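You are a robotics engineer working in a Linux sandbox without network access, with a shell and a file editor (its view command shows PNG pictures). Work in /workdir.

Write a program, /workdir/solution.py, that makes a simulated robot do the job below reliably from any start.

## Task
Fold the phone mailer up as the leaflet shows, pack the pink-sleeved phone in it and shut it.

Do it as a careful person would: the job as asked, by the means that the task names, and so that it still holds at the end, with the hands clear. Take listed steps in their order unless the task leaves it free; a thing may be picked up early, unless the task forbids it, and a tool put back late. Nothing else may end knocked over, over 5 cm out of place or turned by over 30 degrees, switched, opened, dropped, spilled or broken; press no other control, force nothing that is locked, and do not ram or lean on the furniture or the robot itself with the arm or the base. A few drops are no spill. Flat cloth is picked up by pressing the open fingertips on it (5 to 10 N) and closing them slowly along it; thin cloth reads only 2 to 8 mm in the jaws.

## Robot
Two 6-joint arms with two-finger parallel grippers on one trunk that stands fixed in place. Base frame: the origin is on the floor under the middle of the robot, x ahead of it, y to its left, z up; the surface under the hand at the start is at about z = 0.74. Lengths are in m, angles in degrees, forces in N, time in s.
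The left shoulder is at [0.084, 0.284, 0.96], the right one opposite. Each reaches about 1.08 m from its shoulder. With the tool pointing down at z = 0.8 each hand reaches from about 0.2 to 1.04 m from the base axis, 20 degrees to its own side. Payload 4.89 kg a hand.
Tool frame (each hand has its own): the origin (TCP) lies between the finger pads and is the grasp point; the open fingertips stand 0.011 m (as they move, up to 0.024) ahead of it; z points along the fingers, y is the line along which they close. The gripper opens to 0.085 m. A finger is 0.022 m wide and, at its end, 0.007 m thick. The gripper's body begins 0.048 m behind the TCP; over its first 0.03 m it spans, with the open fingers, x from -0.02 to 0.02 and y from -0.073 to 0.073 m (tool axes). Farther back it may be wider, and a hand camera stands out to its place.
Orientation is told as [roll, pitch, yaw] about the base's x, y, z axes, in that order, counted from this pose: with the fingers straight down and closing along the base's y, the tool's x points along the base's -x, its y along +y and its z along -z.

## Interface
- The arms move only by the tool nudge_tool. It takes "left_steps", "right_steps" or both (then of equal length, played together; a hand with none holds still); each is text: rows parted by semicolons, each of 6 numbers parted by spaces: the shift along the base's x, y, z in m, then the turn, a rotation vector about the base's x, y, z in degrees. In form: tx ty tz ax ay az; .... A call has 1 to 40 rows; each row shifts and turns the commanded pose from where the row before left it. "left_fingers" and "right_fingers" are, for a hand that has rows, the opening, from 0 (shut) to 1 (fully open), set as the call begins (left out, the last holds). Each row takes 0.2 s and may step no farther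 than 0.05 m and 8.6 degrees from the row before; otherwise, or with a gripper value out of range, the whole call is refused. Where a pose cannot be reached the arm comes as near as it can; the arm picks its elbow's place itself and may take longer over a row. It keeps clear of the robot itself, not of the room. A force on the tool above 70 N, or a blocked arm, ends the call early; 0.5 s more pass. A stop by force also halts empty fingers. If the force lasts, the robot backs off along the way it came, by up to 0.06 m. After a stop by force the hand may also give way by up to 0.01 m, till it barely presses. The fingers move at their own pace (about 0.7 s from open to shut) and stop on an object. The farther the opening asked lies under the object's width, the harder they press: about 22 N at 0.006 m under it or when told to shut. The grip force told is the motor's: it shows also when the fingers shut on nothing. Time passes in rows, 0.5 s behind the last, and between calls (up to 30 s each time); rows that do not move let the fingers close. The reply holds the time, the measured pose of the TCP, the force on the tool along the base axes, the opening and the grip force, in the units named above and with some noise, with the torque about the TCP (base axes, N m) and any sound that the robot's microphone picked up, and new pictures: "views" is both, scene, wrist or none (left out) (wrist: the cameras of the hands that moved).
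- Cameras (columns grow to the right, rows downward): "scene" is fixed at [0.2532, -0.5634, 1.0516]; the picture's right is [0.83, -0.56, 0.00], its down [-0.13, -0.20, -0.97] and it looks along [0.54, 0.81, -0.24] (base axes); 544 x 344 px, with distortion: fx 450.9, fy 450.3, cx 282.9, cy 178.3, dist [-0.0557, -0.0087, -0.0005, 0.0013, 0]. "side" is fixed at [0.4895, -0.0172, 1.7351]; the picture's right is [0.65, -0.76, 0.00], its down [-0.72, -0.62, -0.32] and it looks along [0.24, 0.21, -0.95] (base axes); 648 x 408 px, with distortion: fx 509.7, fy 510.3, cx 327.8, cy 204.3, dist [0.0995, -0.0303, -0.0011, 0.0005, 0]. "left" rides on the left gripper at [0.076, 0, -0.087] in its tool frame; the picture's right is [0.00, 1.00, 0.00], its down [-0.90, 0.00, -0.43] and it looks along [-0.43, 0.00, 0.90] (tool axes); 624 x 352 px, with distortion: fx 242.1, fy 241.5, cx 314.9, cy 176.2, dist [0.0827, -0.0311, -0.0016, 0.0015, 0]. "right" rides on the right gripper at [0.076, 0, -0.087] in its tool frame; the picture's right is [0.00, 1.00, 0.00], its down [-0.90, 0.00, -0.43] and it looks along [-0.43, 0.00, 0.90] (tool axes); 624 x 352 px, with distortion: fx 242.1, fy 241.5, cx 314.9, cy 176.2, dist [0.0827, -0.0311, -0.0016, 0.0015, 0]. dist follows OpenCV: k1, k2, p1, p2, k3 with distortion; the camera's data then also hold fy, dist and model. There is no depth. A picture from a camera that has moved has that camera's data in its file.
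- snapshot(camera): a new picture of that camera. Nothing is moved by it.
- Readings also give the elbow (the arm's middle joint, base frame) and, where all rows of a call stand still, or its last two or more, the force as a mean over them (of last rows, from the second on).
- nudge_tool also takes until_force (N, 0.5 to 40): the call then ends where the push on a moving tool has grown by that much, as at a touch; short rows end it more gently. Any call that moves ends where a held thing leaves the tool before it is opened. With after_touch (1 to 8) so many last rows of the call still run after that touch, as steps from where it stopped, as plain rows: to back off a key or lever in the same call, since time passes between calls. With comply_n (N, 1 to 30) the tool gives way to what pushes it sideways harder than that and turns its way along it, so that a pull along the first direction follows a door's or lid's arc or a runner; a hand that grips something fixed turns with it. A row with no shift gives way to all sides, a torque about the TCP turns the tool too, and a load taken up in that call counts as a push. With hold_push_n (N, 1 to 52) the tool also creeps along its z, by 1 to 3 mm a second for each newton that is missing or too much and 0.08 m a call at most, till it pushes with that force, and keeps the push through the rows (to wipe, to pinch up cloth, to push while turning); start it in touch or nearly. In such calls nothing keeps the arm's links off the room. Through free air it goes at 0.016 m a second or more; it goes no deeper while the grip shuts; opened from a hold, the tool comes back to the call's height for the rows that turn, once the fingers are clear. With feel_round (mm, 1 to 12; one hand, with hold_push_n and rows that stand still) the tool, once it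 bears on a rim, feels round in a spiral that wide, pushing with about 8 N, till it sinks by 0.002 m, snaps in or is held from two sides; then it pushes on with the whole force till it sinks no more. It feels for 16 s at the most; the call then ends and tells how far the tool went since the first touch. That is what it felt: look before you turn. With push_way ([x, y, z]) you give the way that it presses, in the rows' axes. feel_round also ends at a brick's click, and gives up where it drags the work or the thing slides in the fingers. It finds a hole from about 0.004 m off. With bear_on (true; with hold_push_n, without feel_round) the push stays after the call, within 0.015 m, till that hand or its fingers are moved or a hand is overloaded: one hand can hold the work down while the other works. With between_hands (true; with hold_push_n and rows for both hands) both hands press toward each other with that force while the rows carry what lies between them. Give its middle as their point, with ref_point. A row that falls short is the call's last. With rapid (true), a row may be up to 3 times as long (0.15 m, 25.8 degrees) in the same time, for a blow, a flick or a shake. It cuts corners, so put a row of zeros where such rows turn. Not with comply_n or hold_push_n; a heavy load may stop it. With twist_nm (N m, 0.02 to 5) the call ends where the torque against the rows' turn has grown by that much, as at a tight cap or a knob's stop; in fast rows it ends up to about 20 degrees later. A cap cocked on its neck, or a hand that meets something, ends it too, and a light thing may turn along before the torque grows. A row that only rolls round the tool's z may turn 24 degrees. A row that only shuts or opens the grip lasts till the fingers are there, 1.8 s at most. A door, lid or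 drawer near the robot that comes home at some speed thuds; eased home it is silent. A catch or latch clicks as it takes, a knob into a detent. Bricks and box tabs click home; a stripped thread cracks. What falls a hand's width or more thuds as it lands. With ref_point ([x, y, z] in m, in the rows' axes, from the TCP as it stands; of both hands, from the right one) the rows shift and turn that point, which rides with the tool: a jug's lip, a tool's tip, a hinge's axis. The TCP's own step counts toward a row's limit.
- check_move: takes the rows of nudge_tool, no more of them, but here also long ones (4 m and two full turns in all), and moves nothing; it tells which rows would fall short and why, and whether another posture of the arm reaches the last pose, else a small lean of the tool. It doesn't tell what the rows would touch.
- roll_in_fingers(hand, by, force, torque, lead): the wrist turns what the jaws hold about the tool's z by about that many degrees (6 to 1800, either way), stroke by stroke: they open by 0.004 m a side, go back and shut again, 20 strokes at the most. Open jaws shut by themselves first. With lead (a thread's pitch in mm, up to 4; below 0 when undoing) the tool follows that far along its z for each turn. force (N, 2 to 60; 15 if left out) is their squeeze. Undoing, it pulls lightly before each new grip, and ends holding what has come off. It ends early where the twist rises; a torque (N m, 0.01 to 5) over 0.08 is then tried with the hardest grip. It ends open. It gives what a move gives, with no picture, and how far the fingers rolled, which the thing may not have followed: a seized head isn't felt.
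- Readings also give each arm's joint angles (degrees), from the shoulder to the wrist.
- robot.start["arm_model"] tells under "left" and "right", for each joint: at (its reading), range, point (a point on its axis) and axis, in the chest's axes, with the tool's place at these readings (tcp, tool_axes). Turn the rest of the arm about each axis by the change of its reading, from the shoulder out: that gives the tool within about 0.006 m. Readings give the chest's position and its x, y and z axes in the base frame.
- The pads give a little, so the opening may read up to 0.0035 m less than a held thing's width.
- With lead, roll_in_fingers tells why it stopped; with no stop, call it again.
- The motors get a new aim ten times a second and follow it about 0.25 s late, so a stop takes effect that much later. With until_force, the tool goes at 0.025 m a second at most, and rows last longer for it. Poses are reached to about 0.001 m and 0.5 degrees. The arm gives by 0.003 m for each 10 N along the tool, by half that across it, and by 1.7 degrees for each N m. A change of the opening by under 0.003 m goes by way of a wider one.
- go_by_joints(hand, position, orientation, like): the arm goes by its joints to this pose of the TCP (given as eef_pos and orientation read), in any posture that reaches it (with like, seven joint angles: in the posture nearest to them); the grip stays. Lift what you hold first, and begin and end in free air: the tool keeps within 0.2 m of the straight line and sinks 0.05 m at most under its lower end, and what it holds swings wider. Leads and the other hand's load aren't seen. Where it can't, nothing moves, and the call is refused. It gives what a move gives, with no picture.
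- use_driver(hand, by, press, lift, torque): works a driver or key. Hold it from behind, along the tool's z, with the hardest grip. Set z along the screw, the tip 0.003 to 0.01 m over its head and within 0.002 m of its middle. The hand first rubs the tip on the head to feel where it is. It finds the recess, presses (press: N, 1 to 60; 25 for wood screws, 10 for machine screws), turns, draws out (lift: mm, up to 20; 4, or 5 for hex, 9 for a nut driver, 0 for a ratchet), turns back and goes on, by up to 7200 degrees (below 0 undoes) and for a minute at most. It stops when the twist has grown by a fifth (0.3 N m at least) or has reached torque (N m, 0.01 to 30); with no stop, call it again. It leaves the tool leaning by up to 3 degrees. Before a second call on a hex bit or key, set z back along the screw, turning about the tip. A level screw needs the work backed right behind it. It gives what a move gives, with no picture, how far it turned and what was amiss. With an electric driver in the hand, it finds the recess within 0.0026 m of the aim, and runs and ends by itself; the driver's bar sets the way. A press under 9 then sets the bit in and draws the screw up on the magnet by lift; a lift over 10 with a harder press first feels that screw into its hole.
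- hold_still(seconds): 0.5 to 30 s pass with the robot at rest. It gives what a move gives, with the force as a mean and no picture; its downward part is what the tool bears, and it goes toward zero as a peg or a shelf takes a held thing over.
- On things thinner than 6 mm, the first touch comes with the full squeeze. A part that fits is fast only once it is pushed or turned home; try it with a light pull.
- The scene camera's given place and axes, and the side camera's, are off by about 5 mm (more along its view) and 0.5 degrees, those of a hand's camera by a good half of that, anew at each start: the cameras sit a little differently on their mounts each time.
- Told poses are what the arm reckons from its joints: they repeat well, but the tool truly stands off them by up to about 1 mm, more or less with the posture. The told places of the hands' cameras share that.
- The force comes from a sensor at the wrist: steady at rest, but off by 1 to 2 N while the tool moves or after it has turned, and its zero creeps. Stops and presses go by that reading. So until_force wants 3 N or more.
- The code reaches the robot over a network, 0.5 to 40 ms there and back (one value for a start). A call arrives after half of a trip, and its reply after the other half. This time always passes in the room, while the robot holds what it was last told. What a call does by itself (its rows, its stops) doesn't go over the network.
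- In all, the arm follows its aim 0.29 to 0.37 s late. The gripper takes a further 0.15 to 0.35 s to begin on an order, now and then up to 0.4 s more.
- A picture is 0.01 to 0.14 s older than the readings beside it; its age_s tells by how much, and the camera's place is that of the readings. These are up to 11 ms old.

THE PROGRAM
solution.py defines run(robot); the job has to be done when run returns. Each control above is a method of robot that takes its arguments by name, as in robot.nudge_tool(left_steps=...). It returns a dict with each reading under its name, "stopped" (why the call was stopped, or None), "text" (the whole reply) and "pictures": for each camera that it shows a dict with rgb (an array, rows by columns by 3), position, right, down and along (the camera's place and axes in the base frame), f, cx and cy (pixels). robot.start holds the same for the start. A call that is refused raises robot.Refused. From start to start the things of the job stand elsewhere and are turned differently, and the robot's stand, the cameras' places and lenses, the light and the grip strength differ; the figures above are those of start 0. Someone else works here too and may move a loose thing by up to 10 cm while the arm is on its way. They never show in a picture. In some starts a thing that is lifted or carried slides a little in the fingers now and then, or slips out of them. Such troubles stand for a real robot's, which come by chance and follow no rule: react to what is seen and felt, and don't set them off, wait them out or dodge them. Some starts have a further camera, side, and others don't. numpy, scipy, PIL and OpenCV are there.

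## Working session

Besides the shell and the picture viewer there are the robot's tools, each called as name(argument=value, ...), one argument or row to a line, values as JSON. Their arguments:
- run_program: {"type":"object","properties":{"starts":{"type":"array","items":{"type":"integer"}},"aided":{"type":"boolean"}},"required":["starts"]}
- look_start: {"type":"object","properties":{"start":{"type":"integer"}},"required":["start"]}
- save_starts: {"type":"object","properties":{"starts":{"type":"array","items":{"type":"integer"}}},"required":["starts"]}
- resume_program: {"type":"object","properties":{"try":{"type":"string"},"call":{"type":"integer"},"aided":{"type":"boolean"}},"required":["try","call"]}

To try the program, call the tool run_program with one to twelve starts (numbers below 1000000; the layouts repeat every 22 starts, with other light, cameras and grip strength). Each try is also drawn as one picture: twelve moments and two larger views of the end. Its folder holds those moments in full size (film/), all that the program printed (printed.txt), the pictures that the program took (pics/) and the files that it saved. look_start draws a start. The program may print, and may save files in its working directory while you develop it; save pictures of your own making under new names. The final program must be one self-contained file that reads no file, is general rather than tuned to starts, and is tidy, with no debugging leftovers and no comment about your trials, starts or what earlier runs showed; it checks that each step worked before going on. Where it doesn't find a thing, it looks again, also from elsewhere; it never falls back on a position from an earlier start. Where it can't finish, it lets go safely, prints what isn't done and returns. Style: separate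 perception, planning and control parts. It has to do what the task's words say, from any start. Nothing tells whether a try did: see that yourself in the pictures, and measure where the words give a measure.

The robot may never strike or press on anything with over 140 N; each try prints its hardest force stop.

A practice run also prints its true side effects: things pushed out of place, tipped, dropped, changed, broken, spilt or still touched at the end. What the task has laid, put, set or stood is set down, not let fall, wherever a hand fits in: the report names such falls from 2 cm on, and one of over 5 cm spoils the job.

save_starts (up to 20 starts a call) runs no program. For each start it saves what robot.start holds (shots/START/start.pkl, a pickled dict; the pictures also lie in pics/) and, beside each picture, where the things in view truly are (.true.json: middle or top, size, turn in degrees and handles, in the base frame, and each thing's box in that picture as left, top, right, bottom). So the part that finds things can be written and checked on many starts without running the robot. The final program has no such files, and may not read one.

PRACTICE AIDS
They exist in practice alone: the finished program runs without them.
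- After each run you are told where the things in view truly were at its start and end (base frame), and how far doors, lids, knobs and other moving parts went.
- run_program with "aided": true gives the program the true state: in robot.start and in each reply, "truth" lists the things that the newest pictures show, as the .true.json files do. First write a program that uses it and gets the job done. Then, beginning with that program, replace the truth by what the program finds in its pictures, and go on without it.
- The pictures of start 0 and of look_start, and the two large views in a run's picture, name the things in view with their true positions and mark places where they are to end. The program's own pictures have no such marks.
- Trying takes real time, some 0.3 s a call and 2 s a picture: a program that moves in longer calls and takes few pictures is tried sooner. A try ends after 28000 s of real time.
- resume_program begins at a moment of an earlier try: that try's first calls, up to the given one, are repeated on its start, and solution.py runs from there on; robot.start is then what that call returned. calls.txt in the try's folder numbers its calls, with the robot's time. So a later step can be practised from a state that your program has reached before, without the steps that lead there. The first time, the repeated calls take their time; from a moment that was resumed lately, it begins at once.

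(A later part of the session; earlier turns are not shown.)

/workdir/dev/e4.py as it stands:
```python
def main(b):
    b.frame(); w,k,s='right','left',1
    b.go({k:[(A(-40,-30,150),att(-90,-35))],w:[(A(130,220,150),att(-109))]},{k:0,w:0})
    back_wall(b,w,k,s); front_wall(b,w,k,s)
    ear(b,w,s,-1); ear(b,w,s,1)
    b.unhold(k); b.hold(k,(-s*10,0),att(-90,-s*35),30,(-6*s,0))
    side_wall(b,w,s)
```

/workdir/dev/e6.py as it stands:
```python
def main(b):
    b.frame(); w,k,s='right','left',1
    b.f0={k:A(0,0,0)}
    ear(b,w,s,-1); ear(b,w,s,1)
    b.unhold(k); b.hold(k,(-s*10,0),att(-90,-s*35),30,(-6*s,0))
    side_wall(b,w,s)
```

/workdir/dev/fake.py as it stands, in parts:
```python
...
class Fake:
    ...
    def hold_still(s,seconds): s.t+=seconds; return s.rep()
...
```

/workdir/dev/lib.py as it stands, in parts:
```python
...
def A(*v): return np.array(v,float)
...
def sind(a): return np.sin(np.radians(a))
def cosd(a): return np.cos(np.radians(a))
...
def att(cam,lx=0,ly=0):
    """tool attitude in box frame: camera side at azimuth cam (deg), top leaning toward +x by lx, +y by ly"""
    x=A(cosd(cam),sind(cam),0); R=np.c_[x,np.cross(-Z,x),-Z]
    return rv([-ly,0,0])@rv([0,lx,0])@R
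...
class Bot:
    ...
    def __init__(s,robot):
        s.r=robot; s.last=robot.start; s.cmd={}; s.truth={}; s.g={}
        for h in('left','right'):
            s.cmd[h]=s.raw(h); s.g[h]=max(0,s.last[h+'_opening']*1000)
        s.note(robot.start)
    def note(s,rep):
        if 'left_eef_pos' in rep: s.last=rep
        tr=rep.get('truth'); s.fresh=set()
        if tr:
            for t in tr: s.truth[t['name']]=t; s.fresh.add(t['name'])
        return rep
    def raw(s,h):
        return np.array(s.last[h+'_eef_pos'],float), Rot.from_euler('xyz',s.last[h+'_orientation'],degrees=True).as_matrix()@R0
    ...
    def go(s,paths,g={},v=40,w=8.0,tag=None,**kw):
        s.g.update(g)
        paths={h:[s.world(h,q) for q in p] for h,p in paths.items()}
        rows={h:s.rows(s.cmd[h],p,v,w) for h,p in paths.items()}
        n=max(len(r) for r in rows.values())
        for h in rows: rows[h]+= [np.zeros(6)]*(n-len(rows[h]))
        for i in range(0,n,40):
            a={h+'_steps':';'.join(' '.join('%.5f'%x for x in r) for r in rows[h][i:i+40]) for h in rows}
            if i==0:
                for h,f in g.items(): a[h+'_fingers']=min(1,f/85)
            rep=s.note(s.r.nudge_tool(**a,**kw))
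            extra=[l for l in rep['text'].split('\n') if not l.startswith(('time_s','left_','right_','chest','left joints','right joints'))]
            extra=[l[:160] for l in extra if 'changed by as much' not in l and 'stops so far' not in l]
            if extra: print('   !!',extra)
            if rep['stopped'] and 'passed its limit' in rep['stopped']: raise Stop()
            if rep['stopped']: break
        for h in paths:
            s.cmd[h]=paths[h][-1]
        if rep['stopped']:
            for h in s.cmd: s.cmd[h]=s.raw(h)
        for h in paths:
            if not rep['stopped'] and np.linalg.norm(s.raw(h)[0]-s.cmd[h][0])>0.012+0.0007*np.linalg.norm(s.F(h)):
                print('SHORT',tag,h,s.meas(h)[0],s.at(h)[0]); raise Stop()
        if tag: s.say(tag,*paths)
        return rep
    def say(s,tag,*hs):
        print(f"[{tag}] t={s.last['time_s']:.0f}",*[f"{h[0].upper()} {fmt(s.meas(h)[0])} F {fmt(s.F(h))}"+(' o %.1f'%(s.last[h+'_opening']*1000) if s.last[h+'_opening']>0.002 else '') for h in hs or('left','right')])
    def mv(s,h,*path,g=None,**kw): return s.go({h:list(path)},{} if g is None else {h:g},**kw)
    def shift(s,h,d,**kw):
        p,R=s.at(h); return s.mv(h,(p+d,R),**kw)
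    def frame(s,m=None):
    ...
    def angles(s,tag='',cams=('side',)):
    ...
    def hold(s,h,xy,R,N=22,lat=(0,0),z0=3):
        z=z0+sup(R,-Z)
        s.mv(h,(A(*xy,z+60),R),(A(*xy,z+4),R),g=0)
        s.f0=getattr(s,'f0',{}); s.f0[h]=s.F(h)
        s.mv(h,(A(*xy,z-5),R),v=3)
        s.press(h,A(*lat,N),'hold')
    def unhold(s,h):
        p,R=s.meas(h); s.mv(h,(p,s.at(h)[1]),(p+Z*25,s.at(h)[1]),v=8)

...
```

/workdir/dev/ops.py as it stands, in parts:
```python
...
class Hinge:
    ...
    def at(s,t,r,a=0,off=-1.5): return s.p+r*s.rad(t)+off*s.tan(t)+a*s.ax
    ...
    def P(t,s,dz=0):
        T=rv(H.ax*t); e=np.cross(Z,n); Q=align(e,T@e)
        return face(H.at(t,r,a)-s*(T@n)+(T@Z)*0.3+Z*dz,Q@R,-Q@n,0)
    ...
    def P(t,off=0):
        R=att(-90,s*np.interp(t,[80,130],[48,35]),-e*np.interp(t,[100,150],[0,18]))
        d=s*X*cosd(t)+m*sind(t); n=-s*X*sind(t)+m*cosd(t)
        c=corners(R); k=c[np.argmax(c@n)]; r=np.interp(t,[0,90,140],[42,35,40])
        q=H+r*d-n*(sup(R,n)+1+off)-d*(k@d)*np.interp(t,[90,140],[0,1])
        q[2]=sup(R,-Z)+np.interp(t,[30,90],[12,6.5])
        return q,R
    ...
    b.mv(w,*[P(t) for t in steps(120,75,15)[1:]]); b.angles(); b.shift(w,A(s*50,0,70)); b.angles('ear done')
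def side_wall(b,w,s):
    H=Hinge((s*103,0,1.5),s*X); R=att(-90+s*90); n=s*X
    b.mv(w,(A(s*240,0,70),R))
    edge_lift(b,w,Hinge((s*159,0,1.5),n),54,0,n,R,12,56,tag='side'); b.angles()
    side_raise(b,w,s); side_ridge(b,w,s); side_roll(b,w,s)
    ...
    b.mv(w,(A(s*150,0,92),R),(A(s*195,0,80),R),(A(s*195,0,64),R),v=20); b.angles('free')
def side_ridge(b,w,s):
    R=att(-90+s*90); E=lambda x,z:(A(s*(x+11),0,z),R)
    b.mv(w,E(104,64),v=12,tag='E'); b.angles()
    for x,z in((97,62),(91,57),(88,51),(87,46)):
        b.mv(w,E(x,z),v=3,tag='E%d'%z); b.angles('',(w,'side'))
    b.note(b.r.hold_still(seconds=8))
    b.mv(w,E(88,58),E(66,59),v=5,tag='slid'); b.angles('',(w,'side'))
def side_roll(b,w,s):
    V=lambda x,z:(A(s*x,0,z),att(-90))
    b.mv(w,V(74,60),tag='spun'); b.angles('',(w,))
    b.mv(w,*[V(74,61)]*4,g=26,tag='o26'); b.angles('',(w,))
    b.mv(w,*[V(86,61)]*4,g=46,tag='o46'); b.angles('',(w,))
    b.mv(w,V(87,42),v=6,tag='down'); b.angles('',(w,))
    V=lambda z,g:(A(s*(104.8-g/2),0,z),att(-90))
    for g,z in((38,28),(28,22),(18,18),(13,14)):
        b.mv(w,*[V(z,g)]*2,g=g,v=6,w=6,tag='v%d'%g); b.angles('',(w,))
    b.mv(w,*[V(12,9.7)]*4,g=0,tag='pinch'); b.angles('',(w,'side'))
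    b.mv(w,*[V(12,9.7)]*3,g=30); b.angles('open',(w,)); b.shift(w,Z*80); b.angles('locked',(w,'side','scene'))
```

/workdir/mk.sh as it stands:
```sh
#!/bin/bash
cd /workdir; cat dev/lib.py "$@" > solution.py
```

resume_program(
  try="026_start1",
  call=50,
  aided=true,
)

```text
start 1: the program ran to its end; ended at 161 s after 28 calls; force stops 0; side effects: none; picture: runs/028_start1/film.png
truly, at the start (base frame, m): phone mailer middle [0.759, 0.046, 0.741], turned -129.0 degrees; pink-sleeved phone middle [0.74, 0.314, 0.75], turned 128.0 degrees; phone mailer inside top [0.762, 0.044, 0.743], turned -129.0 degrees; phone mailer left front ear middle [0.773, 0.197, 0.741], turned to -0.0 degrees (shut 90.0, open 0.0); phone mailer right inner wall middle [0.64, -0.101, 0.741], turned to 0.0 degrees (shut 90.0, open 0.0); phone mailer front wall middle [0.693, 0.1, 0.741], turned to 0.0 degrees (shut 90.0, open 0.0); phone mailer right wall top middle [0.659, -0.078, 0.741], turned to 0.0 degrees (shut 90.0, open 0.0); phone mailer right outer wall middle [0.677, -0.055, 0.741], turned to -0.0 degrees (shut 90.0, open 0.0); phone mailer right front ear middle [0.615, 0.002, 0.741], turned to -0.0 degrees (shut 90.0, open 0.0); phone mailer left wall top middle [0.86, 0.17, 0.741], turned to 0.0 degrees (shut 90.0, open 0.0); phone mailer left outer wall middle [0.841, 0.147, 0.741], turned to -0.0 degrees (shut 90.0, open 0.0); phone mailer left inner wall middle [0.879, 0.193, 0.741], turned to 0.0 degrees (shut 90.0, open 0.0); phone mailer right back ear middle [0.745, -0.105, 0.741], turned to 0.0 degrees (shut 90.0, open 0.0); phone mailer right lid wing middle [0.822, -0.148, 0.741], turned to 0.0 degrees (shut 90.0, open 0.0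); phone mailer left back ear middle [0.904, 0.091, 0.741], turned to 0.0 degrees (shut 90.0, open 0.0)
truly, at the end (base frame, m): phone mailer middle [0.757, 0.047, 0.741], turned -130.0 degrees; pink-sleeved phone middle [0.74, 0.314, 0.75], turned 128.0 degrees; phone mailer inside top [0.76, 0.045, 0.743], turned -130.0 degrees; phone mailer back wall middle [0.806, 0.007, 0.768], turned to 79.4 degrees (shut 90.0, open 0.0); phone mailer front wall middle [0.71, 0.087, 0.768], turned to 84.2 degrees (shut 90.0, open 0.0); phone mailer right inner wall middle [0.636, -0.098, 0.742], turned to -0.0 degrees (shut 90.0, open 0.0); phone mailer right lid wing middle [0.765, -0.104, 0.842], turned to 1.4 degrees (shut 90.0, open 0.0); phone mailer right wall top middle [0.655, -0.076, 0.742], turned to 0.0 degrees (shut 90.0, open 0.0); phone mailer right back ear middle [0.725, -0.051, 0.771], turned to 97.6 degrees (shut 90.0, open 0.0); phone mailer right front ear middle [0.668, -0.004, 0.769], turned to 98.2 degrees (shut 90.0, open 0.0); phone mailer lid middle [0.836, -0.018, 0.84], turned to -24.9 degrees (shut 90.0, open 0.0); phone mailer right outer wall middle [0.674, -0.053, 0.742], turned to 0.1 degrees (shut 90.0, open 0.0); phone mailer left outer wall middle [0.84, 0.148, 0.742], turned to 0.0 degrees (shut 90.0, open 0.0); phone mailer left back ear middle [0.894, 0.093, 0.764], turned to -30.3 degrees (shut 90.0, open 0.0); phone mailer left front ear middle [0.775, 0.189, 0.765], turned to -35.3 degrees (shut 90.0, open 0.0); phone mailer left lid wing middle [0.907, 0.067, 0.842], turned to 0.0 degrees (shut 90.0, open 0.0)
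truly, parts that move: phone mailer left front ear turns from 90 (shut) to 0 (open) degrees: -0 at the start, -63.1 to -0 on the way, -35.3 at the end; phone mailer right inner wall turns from 90 (shut) to 0 (open) degrees: 0 at the start, 0 to 0 on the way, -0 at the end; phone mailer front wall turns from 90 (shut) to 0 (open) degrees: 0 at the start, 0 to 156 on the way, 84.2 at the end; phone mailer right wall top turns from 90 (shut) to 0 (open) degrees: 0 at the start, 0 to 0 on the way, 0 at the end; phone mailer right outer wall turns from 90 (shut) to 0 (open) degrees: -0 at the start, -0 to 0.1 on the way, 0.1 at the end; phone mailer right front ear turns from 90 (shut) to 0 (open) degrees: -0 at the start, -63.1 to 164.5 on the way, 98.2 at the end; phone mailer left wall top turns from 90 (shut) to 0 (open) degrees: 0 at the start, 0 to 0 on the way, -0 at the end; phone mailer left outer wall turns from 90 (shut) to 0 (open) degrees: -0 at the start, -0 to -0 on the way, 0 at the end
  <> box -1.0 -0.0 1.0 -130.0 0 BW=88 FW=91 LBE=-30 LFE=-35 L=-25 RBE=-28 RFE=98 RLW=1
[ear] t=120 R 66.5 -39.9 14.3 F 0.1 0.3 -0.3
  <> FW=84 RFE=164
  <> box 0.0 -1.0 1.0 -130.0 0
  <> RFE=118
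  <> RFE=98
  <ear done>
  <> BW=87 RBE=97
[ear] t=144 R 65.8 38.9 14.1 F 0.9 -2.3 -0.7
  <> BW=79 RBE=163
  <>
  <> RBE=118
  <> RBE=98
  <ear done>
SHORT None left [ 5.7  7.1 13.7] [ 4.2 11.8 29.4]
stopped early
```

```bash
cd /workdir; python3 - <<'E'
s=open('dev/lib.py').read()
s=s.replace("""s.cmd[h]=s.raw(h); s.g[h]=max(0,s.last[h+'_opening']*1000)
""","""s.cmd[h]=s.raw(h); s.g[h]=max(0,s.last[h+'_opening']*1000)
            f=np.array(s.last[h+'_ft_force'])
            if np.linalg.norm(f)>8: s.cmd[h]=(s.cmd[h][0]-f*0.38e-3,s.cmd[h][1])
""")
open('dev/lib.py','w').write(s)
s=open('dev/ops.py').read()
s=s.replace("def side_wall(","""def upright(b,w,s):
    for e in(1,-1):
        R=att(-90+s*90,0,-8*(e>0)); P=lambda y,z:(A(s*96,e*y,z),R)
        b.mv(w,P(34,80),P(34,60)); b.mv(w,P(33,54),P(26,48.5),v=3,tag='top'); b.angles(); b.mv(w,P(26,80)); b.angles()
def side_wall(""")
open('dev/ops.py','w').write(s)
open('dev/e6.py','w').write('''def main(b):
    b.frame(); w,k,s='right','left',1
    b.f0={k:A(0,0,0)}
    b.unhold(k); b.hold(k,(-s*10,0),att(-90,-s*35),30,(-6*s,0))
    upright(b,w,s); side_wall(b,w,s)
''')
E
./mk.sh dev/ops.py dev/e6.py; tail -4 runs/028_start1/calls.txt
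```

```text
75 157.7 s snapshot
76 159.0 s nudge_tool
77 159.0 s snapshot
78 160.7 s nudge_tool
```

resume_program(
  try="028_start1",
  call=77,
  aided=true,
)

```text
start 1: the program ran to its end; ended at 230 s after 76 calls; force stops 0; side effects: post mailer is still touched; post mailer right inner is still touched; picture: runs/029_start1/film.png
truly, at the start (base frame, m): phone mailer middle [0.759, 0.046, 0.741], turned -129.0 degrees; pink-sleeved phone middle [0.74, 0.314, 0.75], turned 128.0 degrees; phone mailer inside top [0.762, 0.044, 0.743], turned -129.0 degrees; phone mailer left front ear middle [0.773, 0.197, 0.741], turned to -0.0 degrees (shut 90.0, open 0.0); phone mailer right inner wall middle [0.64, -0.101, 0.741], turned to 0.0 degrees (shut 90.0, open 0.0); phone mailer front wall middle [0.693, 0.1, 0.741], turned to 0.0 degrees (shut 90.0, open 0.0); phone mailer right wall top middle [0.659, -0.078, 0.741], turned to 0.0 degrees (shut 90.0, open 0.0); phone mailer right outer wall middle [0.677, -0.055, 0.741], turned to -0.0 degrees (shut 90.0, open 0.0); phone mailer right front ear middle [0.615, 0.002, 0.741], turned to -0.0 degrees (shut 90.0, open 0.0); phone mailer left wall top middle [0.86, 0.17, 0.741], turned to 0.0 degrees (shut 90.0, open 0.0); phone mailer left outer wall middle [0.841, 0.147, 0.741], turned to -0.0 degrees (shut 90.0, open 0.0); phone mailer left inner wall middle [0.879, 0.193, 0.741], turned to 0.0 degrees (shut 90.0, open 0.0); phone mailer right back ear middle [0.745, -0.105, 0.741], turned to 0.0 degrees (shut 90.0, open 0.0); phone mailer right lid wing middle [0.822, -0.148, 0.741], turned to 0.0 degrees (shut 90.0, open 0.0); phone mailer left back ear middle [0.904, 0.091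, 0.741], turned to 0.0 degrees (shut 90.0, open 0.0)
truly, at the end (base frame, m): phone mailer middle [0.757, 0.044, 0.741], turned -130.0 degrees; pink-sleeved phone middle [0.74, 0.314, 0.75], turned 128.0 degrees; phone mailer inside top [0.76, 0.042, 0.743], turned -130.0 degrees; phone mailer right inner wall middle [0.688, -0.04, 0.792], turned to 37.6 degrees (shut 90.0, open 0.0); phone mailer right wall top middle [0.67, -0.061, 0.783], turned to 81.4 degrees (shut 90.0, open 0.0); phone mailer right back ear middle [0.721, -0.055, 0.769], turned to 90.4 degrees (shut 90.0, open 0.0); phone mailer right outer wall middle [0.68, -0.049, 0.761], turned to 47.6 degrees (shut 90.0, open 0.0); phone mailer right front ear middle [0.668, -0.012, 0.767], turned to 89.3 degrees (shut 90.0, open 0.0); phone mailer front wall middle [0.711, 0.082, 0.768], turned to 89.1 degrees (shut 90.0, open 0.0); phone mailer back wall middle [0.804, 0.005, 0.768], turned to 85.9 degrees (shut 90.0, open 0.0); phone mailer right lid wing middle [0.757, -0.1, 0.846], turned to 1.3 degrees (shut 90.0, open 0.0); phone mailer left outer wall middle [0.84, 0.145, 0.742], turned to 0.0 degrees (shut 90.0, open 0.0); phone mailer left front ear middle [0.777, 0.185, 0.766], turned to -35.2 degrees (shut 90.0, open 0.0); phone mailer lid middle [0.827, -0.013, 0.845], turned to -24.9 degrees (shut 90.0, open 0.0); phone mailer left back ear middle [0.892, 0.092, 0.766], turned to -30.1 degrees (shut 90.0, open 0.0); phone mailer left wall top middle [0.859, 0.168, 0.742], turned to -0.0 degrees (shut 90.0, open 0.0)
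truly, parts that move: phone mailer left front ear turns from 90 (shut) to 0 (open) degrees: -0 at the start, -35.4 to -0 on the way, -35.2 at the end; phone mailer right inner wall turns from 90 (shut) to 0 (open) degrees: 0 at the start, -17.3 to 61.9 on the way, 37.6 at the end; phone mailer front wall turns from 90 (shut) to 0 (open) degrees: 0 at the start, 0 to 93.4 on the way, 89.1 at the end; phone mailer right wall top turns from 90 (shut) to 0 (open) degrees: 0 at the start, -1.3 to 97.6 on the way, 81.4 at the end; phone mailer right outer wall turns from 90 (shut) to 0 (open) degrees: -0 at the start, -0 to 91.7 on the way, 47.6 at the end; phone mailer right front ear turns from 90 (shut) to 0 (open) degrees: -0 at the start, -35.4 to 164.5 on the way, 89.3 at the end; phone mailer left wall top turns from 90 (shut) to 0 (open) degrees: 0 at the start, 0 to 0 on the way, -0 at the end; phone mailer left outer wall turns from 90 (shut) to 0 (open) degrees: -0 at the start, -0 to 0.1 on the way, 0 at the end
[hold] t=166 L -8.8 -1.6 4.5 F -7.4 1.7 31.6
[top] t=171 R 96.1 26.2 49.6 F 0.5 -0.3 4.6
  <> box 0.0 0.0 1.0 -130.0 0 BW=87 FW=84 LBE=-30 LFE=-35 L=-25 RBE=98 RFE=98 RLW=1
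  <>
[top] t=175 R 96.2 -24.6 49.1 F 0.7 1.1 3.3
  <> FW=90
  <>
[side sq 3.0] t=182 R 225.6 1.0 0.2 F 13.3 -1.4 2.4
[side up] t=183 R 201.2 1.1 45.5 F 7.7 -0.8 7.1
  <> RIW=49 RWT=11
  <> RIW=20 RWT=-1
[touch] t=187 R 223.0 1.2 1.5 F 9.5 -0.5 3.2
[side 40] t=189 R 163.8 0.9 77.2 F 2.1 0.0 0.5
  <> RIW=41 ROW=38 RWT=10
[side up] t=191 R 84.7 0.7 95.9 F 1.3 -0.2 1.0
  <> RIW=33 ROW=91 RWT=7
  <free> RIW=22 ROW=43 RWT=1
[E] t=196 R 115.5 1.3 73.3 F 8.5 -1.5 20.4
  <> RBE=100 RFE=100 RIW=1 ROW=91 RWT=-1
[E62] t=197 R 112.1 1.3 73.3 F 19.1 -2.8 24.5
  <> RBE=123 RFE=126 RIW=-17 RWT=17
[E57] t=198 R 101.5 1.6 59.4 F 1.4 -0.3 5.5
  <> RBE=110 RFE=110 RIW=-15 RWT=80
[E51] t=200 R 99.1 1.5 55.4 F 5.1 -0.2 9.6
  <> BW=86 RBE=103 RFE=105 RIW=-5 RWT=92
[E46] t=201 R 98.8 1.5 55.1 F 8.6 -0.2 21.2
  <> RBE=106 RFE=112
[slid] t=212 R 77.4 0.6 59.1 F 1.3 0.6 1.6
  <> RBE=98 RFE=101 RIW=2 RWT=82
[spun] t=215 R 73.3 1.1 60.4 F 0.2 -0.7 0.4
  <> RFE=98 RIW=14 ROW=81 RWT=80
[o26] t=217 R 73.5 1.6 61.9 F -0.3 -1.0 0.3 o 25.9
  <> ROW=85 RWT=77
[o46] t=218 R 85.3 0.9 61.5 F -0.6 -0.4 0.5 o 45.8
  <> RIW=16 ROW=82
[down] t=220 R 88.3 1.5 48.4 F 7.2 -1.8 14.1 o 50.0
  <> RFE=105 ROW=91 RWT=88
[v38] t=221 R 86.8 1.9 41.2 F 11.3 -3.2 23.2 o 44.8
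  <> BW=85 RBE=99 RIW=45 RWT=77
[v28] t=222 R 87.1 2.1 27.3 F -9.7 -1.3 8.2 o 32.5
  <> RBE=90 RFE=89 RIW=49 ROW=88 RWT=96
[v18] t=224 R 89.3 1.7 26.8 F -16.7 -0.5 11.1 o 32.9
  <> box 2.0 -0.0 1.0 -130.0 0 RIW=51
[v13] t=226 R 89.6 1.7 26.6 F -19.7 -1.6 18.1 o 32.9
  <>
[pinch] t=227 R 90.7 2.1 26.7 F -23.6 -0.8 21.1 o 32.9
  <> box 3.0 -0.0 1.0 -130.0 0 RWT=97
  <open> BW=86 RIW=62
   !! ['stopped in row 2 (right hand): the held thing left the tool; the commanded pose is now the measured one']
  <locked> RIW=38 ROW=48 RWT=81
```

```bash
cd /workdir; ls runs/029_start1/pics | grep right.png | tr '\n' ' '; python3 -c "
import cv2,numpy as np,glob
f=sorted(glob.glob('runs/029_start1/pics/*right.png'))[-8:]
a=[cv2.imread(n)[40:340,130:500] for n in f]
cv2.imwrite('tmp/a.png',np.vstack([np.hstack(a[:4]),np.hstack(a[4:])]))
"
```

```text
136_right.png 139_right.png 142_right.png 145_right.png 150_right.png 153_right.png 155_right.png 157_right.png 159_right.png 162_right.png 164_right.png 166_right.png 168_right.png 170_right.png 173_right.png 175_right.png 
```

View /workdir/tmp/a.png

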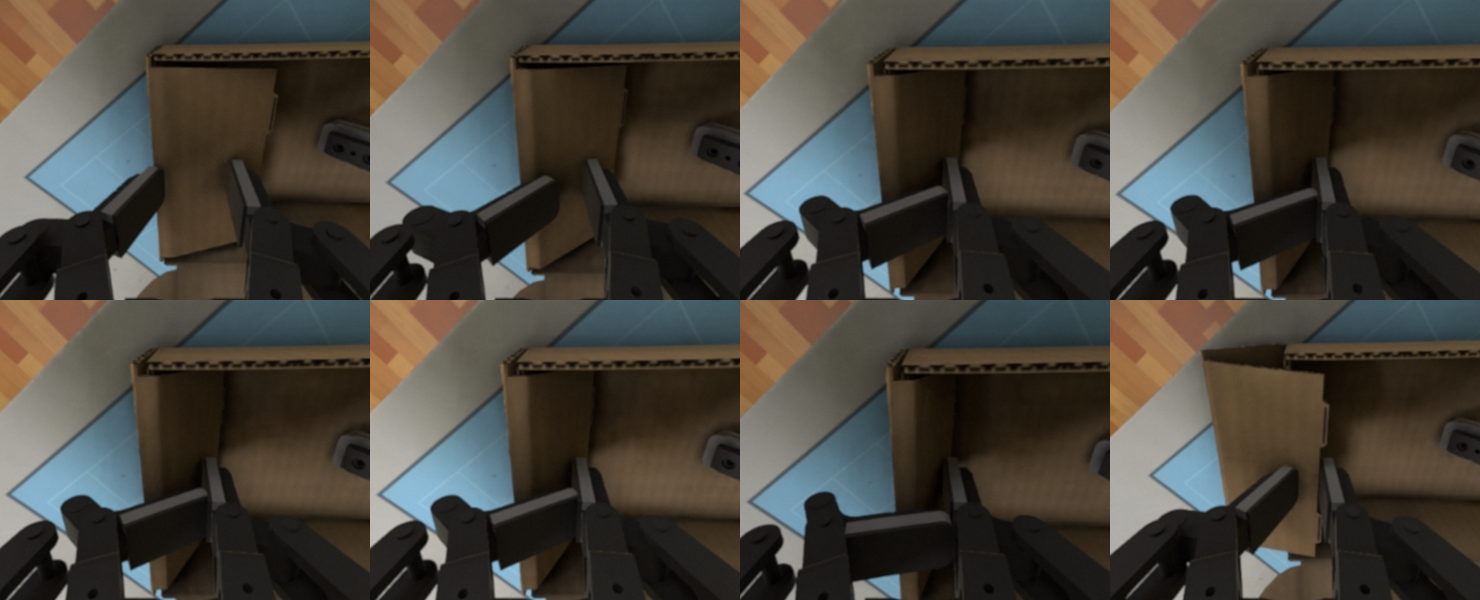

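```bash
cd /workdir; python3 - <<'E'
s=open('dev/ops.py').read()
i=s.index('def side_ridge')
s=s[:i]+'''def side_ridge(b,w,s):
    def E(x,z,lean=0):
        R=att(-90+s*90,s*lean); return A(s*x,0,z)+R[:,0]*11,R
    b.mv(w,E(185,64,25)); b.mv(w,E(104,64,25),v=12,tag='E'); b.angles()
    for x,z,l in((96,62,15),(90,56,0),(88,47,0)):
        b.mv(w,E(x,z,l),v=4,tag='E%d'%z); b.angles('',(w,'side'))
    b.note(b.r.hold_still(seconds=8))
    b.mv(w,E(88,58),E(63,59),v=5,tag='slid'); b.angles('',(w,'side'))
def side_roll(b,w,s):
    V=lambda x,z:(A(s*x,0,z),att(-90))
    b.mv(w,V(72,60),tag='spun'); b.angles('',(w,))
    b.mv(w,*[V(77,62)]*3,g=22); b.mv(w,*[V(86,62)]*3,g=42); b.mv(w,*[V(95,62)]*3,g=62,tag='open'); b.angles('',(w,))
    b.mv(w,V(96,46),v=6,tag='down'); b.angles('',(w,))
    V=lambda z,g:(A(s*(104.8-g/2),0,z),att(-90))
    for g,z in((44,42),(36,28),(26,22),(18,18),(13,14)):
        b.mv(w,*[V(z,g)]*2,g=g,v=6,w=6,tag='v%d'%g); b.angles('',(w,))
    b.mv(w,*[V(12,9.7)]*4,g=0,tag='pinch'); b.angles('',(w,'side'))
    b.mv(w,*[V(12,9.7)]*3,g=30); b.angles('open',(w,)); b.shift(w,Z*80); b.angles('locked',(w,'side','scene'))
'''
open('dev/ops.py','w').write(s)
open('dev/e6.py','w').write('''def main(b):
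    b.frame(); w,k,s='right','left',1
    side_ridge(b,w,s); side_roll(b,w,s)
''')
E
./mk.sh dev/ops.py dev/e6.py; grep -n -E " (18[89]|19[0-7])\.[0-9] s" runs/029_start1/calls.txt
```

```text
105:105 188.7 s nudge_tool
106:106 188.8 s snapshot
107:107 191.1 s nudge_tool
108:108 191.1 s snapshot
109:109 193.3 s nudge_tool
110:110 193.4 s snapshot
111:111 195.5 s nudge_tool
112:112 195.5 s snapshot
113:113 196.8 s nudge_tool
114:114 196.8 s snapshot
115:115 196.8 s snapshot
```

resume_program(
  try="029_start1",
  call=110,
  aided=true,
)

```text
start 1: the program ran to its end; ended at 235 s after 44 calls; force stops 0; side effects: post mailer is still touched; picture: runs/030_start1/film.png
truly, at the start (base frame, m): phone mailer middle [0.759, 0.046, 0.741], turned -129.0 degrees; pink-sleeved phone middle [0.74, 0.314, 0.75], turned 128.0 degrees; phone mailer inside top [0.762, 0.044, 0.743], turned -129.0 degrees; phone mailer left front ear middle [0.773, 0.197, 0.741], turned to -0.0 degrees (shut 90.0, open 0.0); phone mailer right inner wall middle [0.64, -0.101, 0.741], turned to 0.0 degrees (shut 90.0, open 0.0); phone mailer front wall middle [0.693, 0.1, 0.741], turned to 0.0 degrees (shut 90.0, open 0.0); phone mailer right wall top middle [0.659, -0.078, 0.741], turned to 0.0 degrees (shut 90.0, open 0.0); phone mailer right outer wall middle [0.677, -0.055, 0.741], turned to -0.0 degrees (shut 90.0, open 0.0); phone mailer right front ear middle [0.615, 0.002, 0.741], turned to -0.0 degrees (shut 90.0, open 0.0); phone mailer left wall top middle [0.86, 0.17, 0.741], turned to 0.0 degrees (shut 90.0, open 0.0); phone mailer left outer wall middle [0.841, 0.147, 0.741], turned to -0.0 degrees (shut 90.0, open 0.0); phone mailer left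 inner wall middle [0.879, 0.193, 0.741], turned to 0.0 degrees (shut 90.0, open 0.0); phone mailer right back ear middle [0.745, -0.105, 0.741], turned to 0.0 degrees (shut 90.0, open 0.0); phone mailer right lid wing middle [0.822, -0.148, 0.741], turned to 0.0 degrees (shut 90.0, open 0.0); phone mailer left back ear middle [0.904, 0.091, 0.741], turned to 0.0 degrees (shut 90.0, open 0.0)
truly, at the end (base frame, m): phone mailer middle [0.759, 0.046, 0.741], turned -130.0 degrees; pink-sleeved phone middle [0.74, 0.314, 0.75], turned 128.0 degrees; phone mailer inside top [0.762, 0.044, 0.743], turned -130.0 degrees; phone mailer front wall middle [0.71, 0.086, 0.767], turned to 81.3 degrees (shut 90.0, open 0.0); phone mailer back wall middle [0.808, 0.006, 0.768], turned to 79.3 degrees (shut 90.0, open 0.0); phone mailer right front ear middle [0.672, 0.005, 0.77], turned to 120.0 degrees (shut 90.0, open 0.0); phone mailer right back ear middle [0.735, -0.047, 0.771], turned to 119.0 degrees (shut 90.0, open 0.0); phone mailer right lid wing middle [0.767, -0.105, 0.842], turned to 1.3 degrees (shut 90.0, open 0.0); phone mailer right inner wall middle [0.681, -0.048, 0.752], turned to 17.3 degrees (shut 90.0, open 0.0); phone mailer left outer wall middle [0.841, 0.146, 0.742], turned to 0.1 degrees (shut 90.0, open 0.0); phone mailer right outer wall middle [0.676, -0.053, 0.748], turned to 13.0 degrees (shut 90.0, open 0.0); phone mailer right wall top middle [0.662, -0.07, 0.754], turned to 155.3 degrees (shut 90.0, open 0.0); phone mailer left front ear middle [0.776, 0.189, 0.764], turned to -35.2 degrees (shut 90.0, open 0.0); phone mailer left back ear middle [0.896, 0.092, 0.764], turned to -30.1 degrees (shut 90.0, open 0.0); phone mailer lid middle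 [0.837, -0.019, 0.84], turned to -24.8 degrees (shut 90.0, open 0.0); phone mailer left wall top middle [0.86, 0.169, 0.742], turned to -0.0 degrees (shut 90.0, open 0.0)
truly, parts that move: phone mailer left front ear turns from 90 (shut) to 0 (open) degrees: -0 at the start, -35.3 to -0 on the way, -35.2 at the end; phone mailer right inner wall turns from 90 (shut) to 0 (open) degrees: 0 at the start, -23.6 to 49 on the way, 17.3 at the end; phone mailer front wall turns from 90 (shut) to 0 (open) degrees: 0 at the start, 0 to 89.6 on the way, 81.3 at the end; phone mailer right wall top turns from 90 (shut) to 0 (open) degrees: 0 at the start, -0.6 to 156 on the way, 155.3 at the end; phone mailer right outer wall turns from 90 (shut) to 0 (open) degrees: -0 at the start, -0 to 91.5 on the way, 13 at the end; phone mailer right front ear turns from 90 (shut) to 0 (open) degrees: -0 at the start, -0 to 159.7 on the way, 120 at the end; phone mailer left wall top turns from 90 (shut) to 0 (open) degrees: 0 at the start, 0 to 0 on the way, -0 at the end; phone mailer left outer wall turns from 90 (shut) to 0 (open) degrees: -0 at the start, -0 to 0.1 on the way, 0.1 at the end
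[E] t=197 R 114.4 0.1 59.1 F 2.7 0.5 1.2
  <> box 0.0 1.0 1.0 -130.0 0 BW=87 FW=89 LBE=-30 LFE=-35 L=-25 RBE=97 RFE=97 RIW=22 RLW=1 ROW=90 RWT=1
[E62] t=198 R 110.8 -0.6 58.5 F 15.2 -0.2 0.9
  <> RBE=117 RFE=117 ROW=92 RWT=15
[E56] t=200 R 101.0 0.1 58.6 F 4.2 2.2 7.2
  <> RBE=111 RFE=110 RIW=28 RWT=62
[E47] t=201 R 100.0 0.2 55.5 F 7.9 0.5 20.6
  <> RIW=15 RWT=86
[slid] t=212 R 74.1 -0.6 59.3 F 1.0 0.8 1.4
  <> RBE=98 RFE=98 RIW=26 ROW=87 RWT=66
[spun] t=216 R 72.4 0.5 60.4 F -0.5 -1.1 0.0
  <> RIW=30 ROW=72 RWT=74
[open] t=219 R 95.2 -0.4 62.1 F -0.6 -0.9 0.1 o 61.9
  <> RIW=21 ROW=53 RWT=52
[down] t=221 R 96.3 0.0 48.2 F 1.0 -0.7 3.3 o 62.3
  <> RIW=30 ROW=41 RWT=82
[v44] t=222 R 86.1 0.1 51.1 F 10.7 -2.4 19.1 o 46.9
  <> RBE=149 RFE=152 RIW=12 ROW=60 RWT=101
[v36] t=224 R 89.0 0.3 48.7 F 10.5 -3.5 40.8 o 40.3
  <> FW=87 RBE=159 RFE=160 RIW=-24 ROW=65 RWT=130
   !! ['stopped in row 3 (right hand): the held thing left the tool; the commanded pose is now the measured one']
[v26] t=226 R 92.6 -0.2 22.2 F -0.3 -1.2 0.2 o 27.6
  <> BW=79 FW=82 RBE=142 RFE=144 RIW=16 ROW=34 RWT=149
[v18] t=227 R 95.1 1.0 19.4 F -0.4 0.2 2.6 o 18.5
  <> RBE=135 RFE=137 ROW=28 RWT=150
[v13] t=229 R 97.7 -0.2 15.5 F -0.6 -0.2 2.3 o 13.6
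  <> RBE=129 RFE=131 ROW=22 RWT=154
[pinch] t=232 R 100.7 -0.3 12.9 F -1.0 -0.0 0.8
  <> RBE=127 RFE=129 ROW=20 RWT=156
  <open> RBE=118 RFE=119 RIW=17 ROW=12
  <locked> ROW=13
```

```bash
cd /workdir; python3 - <<'E'
s=open('dev/ops.py').read()
i=s.index("    b.mv(w,E(88,58),E(63,59)")
s=s[:i]+'''    b.mv(w,E(90,60),E(110,90),E(140,115),v=15); b.angles('released',(w,'side'))
def side_roll(b,w,s):
    def O(x,z,l,g):
        return A(s*(x-g/2*cosd(l)),0,z+g/2*sind(l)),att(-90,s*l)
    b.mv(w,O(200,75,48,55),O(195,40,48,55),g=55)
    for x,z in((150,39),(125,35),(105,28)):
        b.mv(w,O(x,z,48,55),v=8,tag='in%d'%x); b.angles('',(w,'side'))
    for l,g,z in((30,48,28),(15,40,28),(0,30,26),(0,20,20),(0,13,14)):
        b.mv(w,*[O(104.8,z,l,g)]*2,g=g,v=6,w=6,tag='v%d'%g); b.angles('',(w,))
    V=O(104.8,12,0,9.7)
    b.mv(w,*[V]*4,g=0,tag='pinch'); b.angles('',(w,'side'))
    b.mv(w,*[V]*3,g=30); b.angles('open',(w,)); b.shift(w,Z*80); b.angles('locked',(w,'side','scene'))
'''
open('dev/ops.py','w').write(s)
E
./mk.sh dev/ops.py dev/e4.py; python3 dev/fake.py 1 | tail -20;./mk.sh dev/ops.py dev/e6.py
```

```text
1 calls 88 t 202 {'hands': np.float64(9.803), 'arms': np.float64(30.465), 'd': np.float64(0.748)}
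```

resume_program(
  try="029_start1",
  call=110,
  aided=true,
)

```text
start 1: the program ran to its end; ended at 234 s after 46 calls; force stops 0; side effects: post mailer is still touched; picture: runs/031_start1/film.png
truly, at the start (base frame, m): phone mailer middle [0.759, 0.046, 0.741], turned -129.0 degrees; pink-sleeved phone middle [0.74, 0.314, 0.75], turned 128.0 degrees; phone mailer inside top [0.762, 0.044, 0.743], turned -129.0 degrees; phone mailer left front ear middle [0.773, 0.197, 0.741], turned to -0.0 degrees (shut 90.0, open 0.0); phone mailer right inner wall middle [0.64, -0.101, 0.741], turned to 0.0 degrees (shut 90.0, open 0.0); phone mailer front wall middle [0.693, 0.1, 0.741], turned to 0.0 degrees (shut 90.0, open 0.0); phone mailer right wall top middle [0.659, -0.078, 0.741], turned to 0.0 degrees (shut 90.0, open 0.0); phone mailer right outer wall middle [0.677, -0.055, 0.741], turned to -0.0 degrees (shut 90.0, open 0.0); phone mailer right front ear middle [0.615, 0.002, 0.741], turned to -0.0 degrees (shut 90.0, open 0.0); phone mailer left wall top middle [0.86, 0.17, 0.741], turned to 0.0 degrees (shut 90.0, open 0.0); phone mailer left outer wall middle [0.841, 0.147, 0.741], turned to -0.0 degrees (shut 90.0, open 0.0); phone mailer left inner wall middle [0.879, 0.193, 0.741], turned to 0.0 degrees (shut 90.0, open 0.0); phone mailer right back ear middle [0.745, -0.105, 0.741], turned to 0.0 degrees (shut 90.0, open 0.0); phone mailer right lid wing middle [0.822, -0.148, 0.741], turned to 0.0 degrees (shut 90.0, open 0.0); phone mailer left back ear middle [0.904, 0.091, 0.741], turned to 0.0 degrees (shut 90.0, open 0.0)
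truly, at the end (base frame, m): phone mailer middle [0.757, 0.043, 0.741], turned -129.0 degrees; pink-sleeved phone middle [0.74, 0.314, 0.75], turned 128.0 degrees; phone mailer inside top [0.76, 0.04, 0.743], turned -129.0 degrees; phone mailer right inner wall middle [0.686, -0.043, 0.804], turned to 37.9 degrees (shut 90.0, open 0.0); phone mailer front wall middle [0.711, 0.081, 0.768], turned to 88.9 degrees (shut 90.0, open 0.0); phone mailer back wall middle [0.803, 0.005, 0.768], turned to 87.2 degrees (shut 90.0, open 0.0); phone mailer right wall top middle [0.671, -0.061, 0.787], turned to 56.4 degrees (shut 90.0, open 0.0); phone mailer right lid wing middle [0.755, -0.099, 0.847], turned to 1.3 degrees (shut 90.0, open 0.0); phone mailer right front ear middle [0.667, -0.013, 0.767], turned to 89.0 degrees (shut 90.0, open 0.0); phone mailer right back ear middle [0.72, -0.056, 0.768], turned to 88.9 degrees (shut 90.0, open 0.0); phone mailer right outer wall middle [0.681, -0.049, 0.763], turned to 52.5 degrees (shut 90.0, open 0.0); phone mailer left outer wall middle [0.839, 0.144, 0.742], turned to 0.2 degrees (shut 90.0, open 0.0); phone mailer left front ear middle [0.776, 0.184, 0.766], turned to -35.2 degrees (shut 90.0, open 0.0); phone mailer left back ear middle [0.891, 0.091, 0.766], turned to -30.1 degrees (shut 90.0, open 0.0); phone mailer lid middle [0.825, -0.013, 0.845], turned to -24.9 degrees (shut 90.0, open 0.0); phone mailer left wall top middle [0.858, 0.167, 0.742], turned to -0.0 degrees (shut 90.0, open 0.0)
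truly, parts that move: phone mailer left front ear turns from 90 (shut) to 0 (open) degrees: -0 at the start, -35.3 to -0 on the way, -35.2 at the end; phone mailer right inner wall turns from 90 (shut) to 0 (open) degrees: 0 at the start, 0 to 71.5 on the way, 37.9 at the end; phone mailer front wall turns from 90 (shut) to 0 (open) degrees: 0 at the start, 0 to 89.1 on the way, 88.9 at the end; phone mailer right wall top turns from 90 (shut) to 0 (open) degrees: 0 at the start, 0 to 98.9 on the way, 56.4 at the end; phone mailer right outer wall turns from 90 (shut) to 0 (open) degrees: -0 at the start, -0 to 91.3 on the way, 52.5 at the end; phone mailer right front ear turns from 90 (shut) to 0 (open) degrees: -0 at the start, -0 to 113.1 on the way, 89 at the end; phone mailer left wall top turns from 90 (shut) to 0 (open) degrees: 0 at the start, 0 to 0 on the way, -0 at the end; phone mailer left outer wall turns from 90 (shut) to 0 (open) degrees: -0 at the start, -0 to 0.2 on the way, 0.2 at the end
[E] t=197 R 114.5 -0.1 59.0 F 2.6 1.0 0.8
  <> box 0.0 1.0 1.0 -130.0 0 BW=87 FW=89 LBE=-30 LFE=-35 L=-25 RBE=97 RFE=97 RIW=22 RLW=1 ROW=90 RWT=1
[E62] t=198 R 109.6 -0.7 60.2 F 12.2 0.5 3.8
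  <> RBE=114 RFE=113 RIW=26 ROW=91 RWT=19
[E56] t=200 R 101.2 -0.4 59.2 F 4.6 0.4 8.7
  <> RBE=112 RFE=111 RIW=31 RWT=58
[E47] t=201 R 99.7 -0.3 55.6 F 7.2 -1.4 19.9
  <> RIW=15 RWT=85
  <released> RBE=98 RFE=98 RIW=19 ROW=52 RWT=50
[in150] t=217 R 131.7 -0.8 59.4 F 1.0 -0.7 -0.7 o 55.6
  <> RIW=20 ROW=56
[in125] t=219 R 106.3 -0.4 55.4 F 0.7 -1.1 -0.6 o 55.6
  <> RIW=23 ROW=69 RWT=57
[in105] t=220 R 87.4 -0.1 48.9 F 3.0 -0.8 0.4 o 56.0
  <> ROW=86 RWT=55
[v48] t=222 R 83.9 -0.2 40.0 F 0.6 -0.3 0.2 o 47.9
  <> RIW=28 ROW=90 RWT=71
[v40] t=223 R 85.6 -0.1 33.9 F -0.4 -0.2 1.0 o 39.9
  <> RIW=34 RWT=85
   !! ['stopped in row 4 (right hand): the held thing left the tool; the commanded pose is now the measured one']
[v30] t=225 R 89.7 -0.4 26.2 F -1.3 -0.8 2.2 o 30.4
  <> RBE=94 RFE=94 RIW=43 RWT=98
[v20] t=227 R 93.7 0.1 23.3 F -2.8 -1.4 7.1 o 21.7
  <> RFE=93 RIW=58
[v13] t=228 R 95.0 0.5 23.3 F -4.9 -2.6 18.1 o 20.3
  <> RBE=89 RFE=89 RIW=62 RWT=97
[pinch] t=230 R 95.1 0.5 23.3 F -6.6 -4.0 21.9 o 19.9
  <> RIW=64 RWT=96
  <open> box 0.0 1.0 1.0 -129.0 0 RIW=72 RWT=91
  <locked> box 4.0 1.0 1.0 -129.0 0 RIW=38 ROW=52 RWT=56
```

```bash
cd /workdir; python3 - <<'E'
s=open('dev/lib.py').read()
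s=s.replace("""        for h in paths:
            s.cmd[h]=paths[h][-1]
        if rep['stopped']:
""","""        for h in paths:
            s.cmd[h]=paths[h][-1]
        if rep['stopped'] and 'left the tool' in rep['stopped']:
            want={h:[s.at(h)] for h in s.cmd}
            for h in s.cmd: s.cmd[h]=s.raw(h)
            return s.go(want,v=v,w=w,tag=tag)
        if rep['stopped']:
""")
s=s.replace("s.say(tag,*paths)","s.say(tag,*list(paths)[-1:])")
open('dev/lib.py','w').write(s)
s=open('dev/ops.py').read()
i=s.index("    for l,g,z in((30,48,28)")
s=s[:i]+'''    side_close(b,w,s)
def side_close(b,w,s):
    def O(x,z,l,g):
        return A(s*(x-g/2*cosd(l)),0,z+g/2*sind(l)),att(-90,s*l)
    for l,g,z in((30,48,28),(15,40,28),(0,30,26),(0,20,27),(0,14,28),(0,8,28)):
        b.mv(w,*[O(104.8,z,l,max(g,9.7))]*2,g=g,v=6,w=6,tag='v%d'%g); b.angles('',(w,))
    V=O(104.8,23,0,9.7)
    b.mv(w,V,v=2,tag='down'); b.angles('',(w,'side'))
    b.mv(w,*[V]*4,g=0,tag='pinch'); b.angles('',(w,'side'))
    b.mv(w,*[V]*3,g=16); b.angles('open',(w,)); b.mv(w,*[V]*3,g=30); b.angles('open',(w,)); b.shift(w,Z*80); b.angles('locked',(w,'side','scene'))
'''
open('dev/ops.py','w').write(s)
open('dev/e6.py','w').write('''def main(b):
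    b.frame(); w,k,s='right','left',1
    side_close(b,w,s)
''')
E
./mk.sh dev/ops.py dev/e6.py; grep -E " (21[89]|22[0-2])\.[0-9] s" runs/031_start1/calls.txt
```

```text
132 219.0 s nudge_tool
133 219.0 s snapshot
134 219.0 s snapshot
135 220.3 s nudge_tool
136 220.3 s snapshot
137 220.4 s snapshot
138 221.9 s nudge_tool
139 221.9 s snapshot
```

resume_program(
  try="031_start1",
  call=137,
  aided=true,
)

```text
start 1: the program ran to its end; ended at 241 s after 29 calls; force stops 0; side effects: post mailer is still touched; picture: runs/032_start1/film.png
truly, at the start (base frame, m): phone mailer middle [0.759, 0.046, 0.741], turned -129.0 degrees; pink-sleeved phone middle [0.74, 0.314, 0.75], turned 128.0 degrees; phone mailer inside top [0.762, 0.044, 0.743], turned -129.0 degrees; phone mailer left front ear middle [0.773, 0.197, 0.741], turned to -0.0 degrees (shut 90.0, open 0.0); phone mailer right inner wall middle [0.64, -0.101, 0.741], turned to 0.0 degrees (shut 90.0, open 0.0); phone mailer front wall middle [0.693, 0.1, 0.741], turned to 0.0 degrees (shut 90.0, open 0.0); phone mailer right wall top middle [0.659, -0.078, 0.741], turned to 0.0 degrees (shut 90.0, open 0.0); phone mailer right outer wall middle [0.677, -0.055, 0.741], turned to -0.0 degrees (shut 90.0, open 0.0); phone mailer right front ear middle [0.615, 0.002, 0.741], turned to -0.0 degrees (shut 90.0, open 0.0); phone mailer left wall top middle [0.86, 0.17, 0.741], turned to 0.0 degrees (shut 90.0, open 0.0); phone mailer left outer wall middle [0.841, 0.147, 0.741], turned to -0.0 degrees (shut 90.0, open 0.0); phone mailer left inner wall middle [0.879, 0.193, 0.741], turned to 0.0 degrees (shut 90.0, open 0.0); phone mailer right back ear middle [0.745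, -0.105, 0.741], turned to 0.0 degrees (shut 90.0, open 0.0); phone mailer right lid wing middle [0.822, -0.148, 0.741], turned to 0.0 degrees (shut 90.0, open 0.0); phone mailer left back ear middle [0.904, 0.091, 0.741], turned to 0.0 degrees (shut 90.0, open 0.0)
truly, at the end (base frame, m): phone mailer middle [0.759, 0.046, 0.741], turned -129.0 degrees; pink-sleeved phone middle [0.74, 0.314, 0.75], turned 128.0 degrees; phone mailer inside top [0.762, 0.043, 0.743], turned -129.0 degrees; phone mailer front wall middle [0.713, 0.084, 0.768], turned to 88.8 degrees (shut 90.0, open 0.0); phone mailer back wall middle [0.805, 0.008, 0.768], turned to 87.4 degrees (shut 90.0, open 0.0); phone mailer right inner wall middle [0.689, -0.039, 0.801], turned to 47.0 degrees (shut 90.0, open 0.0); phone mailer right wall top middle [0.673, -0.058, 0.787], turned to 56.3 degrees (shut 90.0, open 0.0); phone mailer right lid wing middle [0.756, -0.096, 0.847], turned to 1.3 degrees (shut 90.0, open 0.0); phone mailer right back ear middle [0.721, -0.053, 0.768], turned to 88.9 degrees (shut 90.0, open 0.0); phone mailer right front ear middle [0.669, -0.01, 0.767], turned to 89.0 degrees (shut 90.0, open 0.0); phone mailer right outer wall middle [0.683, -0.046, 0.763], turned to 52.5 degrees (shut 90.0, open 0.0); phone mailer left outer wall middle [0.842, 0.146, 0.742], turned to 0.1 degrees (shut 90.0, open 0.0); phone mailer lid middle [0.827, -0.01, 0.845], turned to -24.9 degrees (shut 90.0, open 0.0); phone mailer left front ear middle [0.778, 0.187, 0.766], turned to -35.2 degrees (shut 90.0, open 0.0); phone mailer left back ear middle [0.893, 0.094, 0.766], turned to -30.1 degrees (shut 90.0, open 0.0); phone mailer left wall top middle [0.861, 0.169, 0.742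], turned to -0.0 degrees (shut 90.0, open 0.0)
truly, parts that move: phone mailer left front ear turns from 90 (shut) to 0 (open) degrees: -0 at the start, -35.3 to -0 on the way, -35.2 at the end; phone mailer right inner wall turns from 90 (shut) to 0 (open) degrees: 0 at the start, 0 to 84 on the way, 47 at the end; phone mailer front wall turns from 90 (shut) to 0 (open) degrees: 0 at the start, 0 to 89.1 on the way, 88.8 at the end; phone mailer right wall top turns from 90 (shut) to 0 (open) degrees: 0 at the start, 0 to 98.6 on the way, 56.3 at the end; phone mailer right outer wall turns from 90 (shut) to 0 (open) degrees: -0 at the start, -0 to 91.3 on the way, 52.5 at the end; phone mailer right front ear turns from 90 (shut) to 0 (open) degrees: -0 at the start, -0 to 113.1 on the way, 89 at the end; phone mailer left wall top turns from 90 (shut) to 0 (open) degrees: 0 at the start, 0 to 0 on the way, -0 at the end; phone mailer left outer wall turns from 90 (shut) to 0 (open) degrees: -0 at the start, -0 to 0.1 on the way, 0.1 at the end
[v48] t=222 R 83.1 -0.1 40.3 F 0.9 -0.6 0.2 o 47.9
  <> box -0.0 0.0 1.0 -130.0 0 BW=87 FW=89 LBE=-30 LFE=-35 L=-25 RBE=98 RFE=98 RIW=28 RLW=1 ROW=90 RWT=70
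   !! ['stopped in row 4 (right hand): the held thing left the tool; the commanded pose is now the measured one']
[v40] t=225 R 85.2 -0.2 34.3 F -0.2 0.5 0.5 o 40.3
  <> RIW=34 RWT=84
   !! ['stopped in row 4 (right hand): the held thing left the tool; the commanded pose is now the measured one']
[v30] t=228 R 89.5 0.4 27.5 F -0.7 -0.2 2.6 o 30.8
  <> RBE=93 RFE=94 RIW=41 RWT=98
[v20] t=229 R 94.6 0.5 27.1 F -2.7 0.3 -0.1 o 19.9
  <> RBE=92 RFE=93 RIW=59
[v14] t=230 R 95.9 0.3 27.3 F -6.2 0.0 -1.1 o 18.9
  <> RBE=89 RFE=89 RIW=63 ROW=89 RWT=97
[v8] t=231 R 97.0 0.2 28.2 F -6.9 -1.4 -0.4 o 16.8
  <> RIW=77 RWT=87
[down] t=232 R 97.0 0.3 28.3 F -4.0 -2.5 6.8 o 16.8
  <>
[pinch] t=234 R 97.1 0.3 28.3 F -3.8 -2.5 8.1 o 16.4
  <> box -0.0 0.0 1.0 -129.0 0 RIW=78
  <open> RIW=84 RWT=82
  <open> RIW=76
  <locked> RIW=47 ROW=52 RWT=56
```

```bash
cd /workdir; python3 -c "
import cv2,numpy as np,glob
f=sorted(glob.glob('runs/032_start1/pics/*right.png'))[-9:-1]
print(f)
a=[cv2.imread(n)[40:340,130:500] for n in f]
cv2.imwrite('tmp/a.png',np.vstack([np.hstack(a[:4]),np.hstack(a[4:])]))
"
```

```text
['runs/032_start1/pics/173_right.png', 'runs/032_start1/pics/175_right.png', 'runs/032_start1/pics/177_right.png', 'runs/032_start1/pics/179_right.png', 'runs/032_start1/pics/181_right.png', 'runs/032_start1/pics/185_right.png', 'runs/032_start1/pics/188_right.png', 'runs/032_start1/pics/190_right.png']
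```

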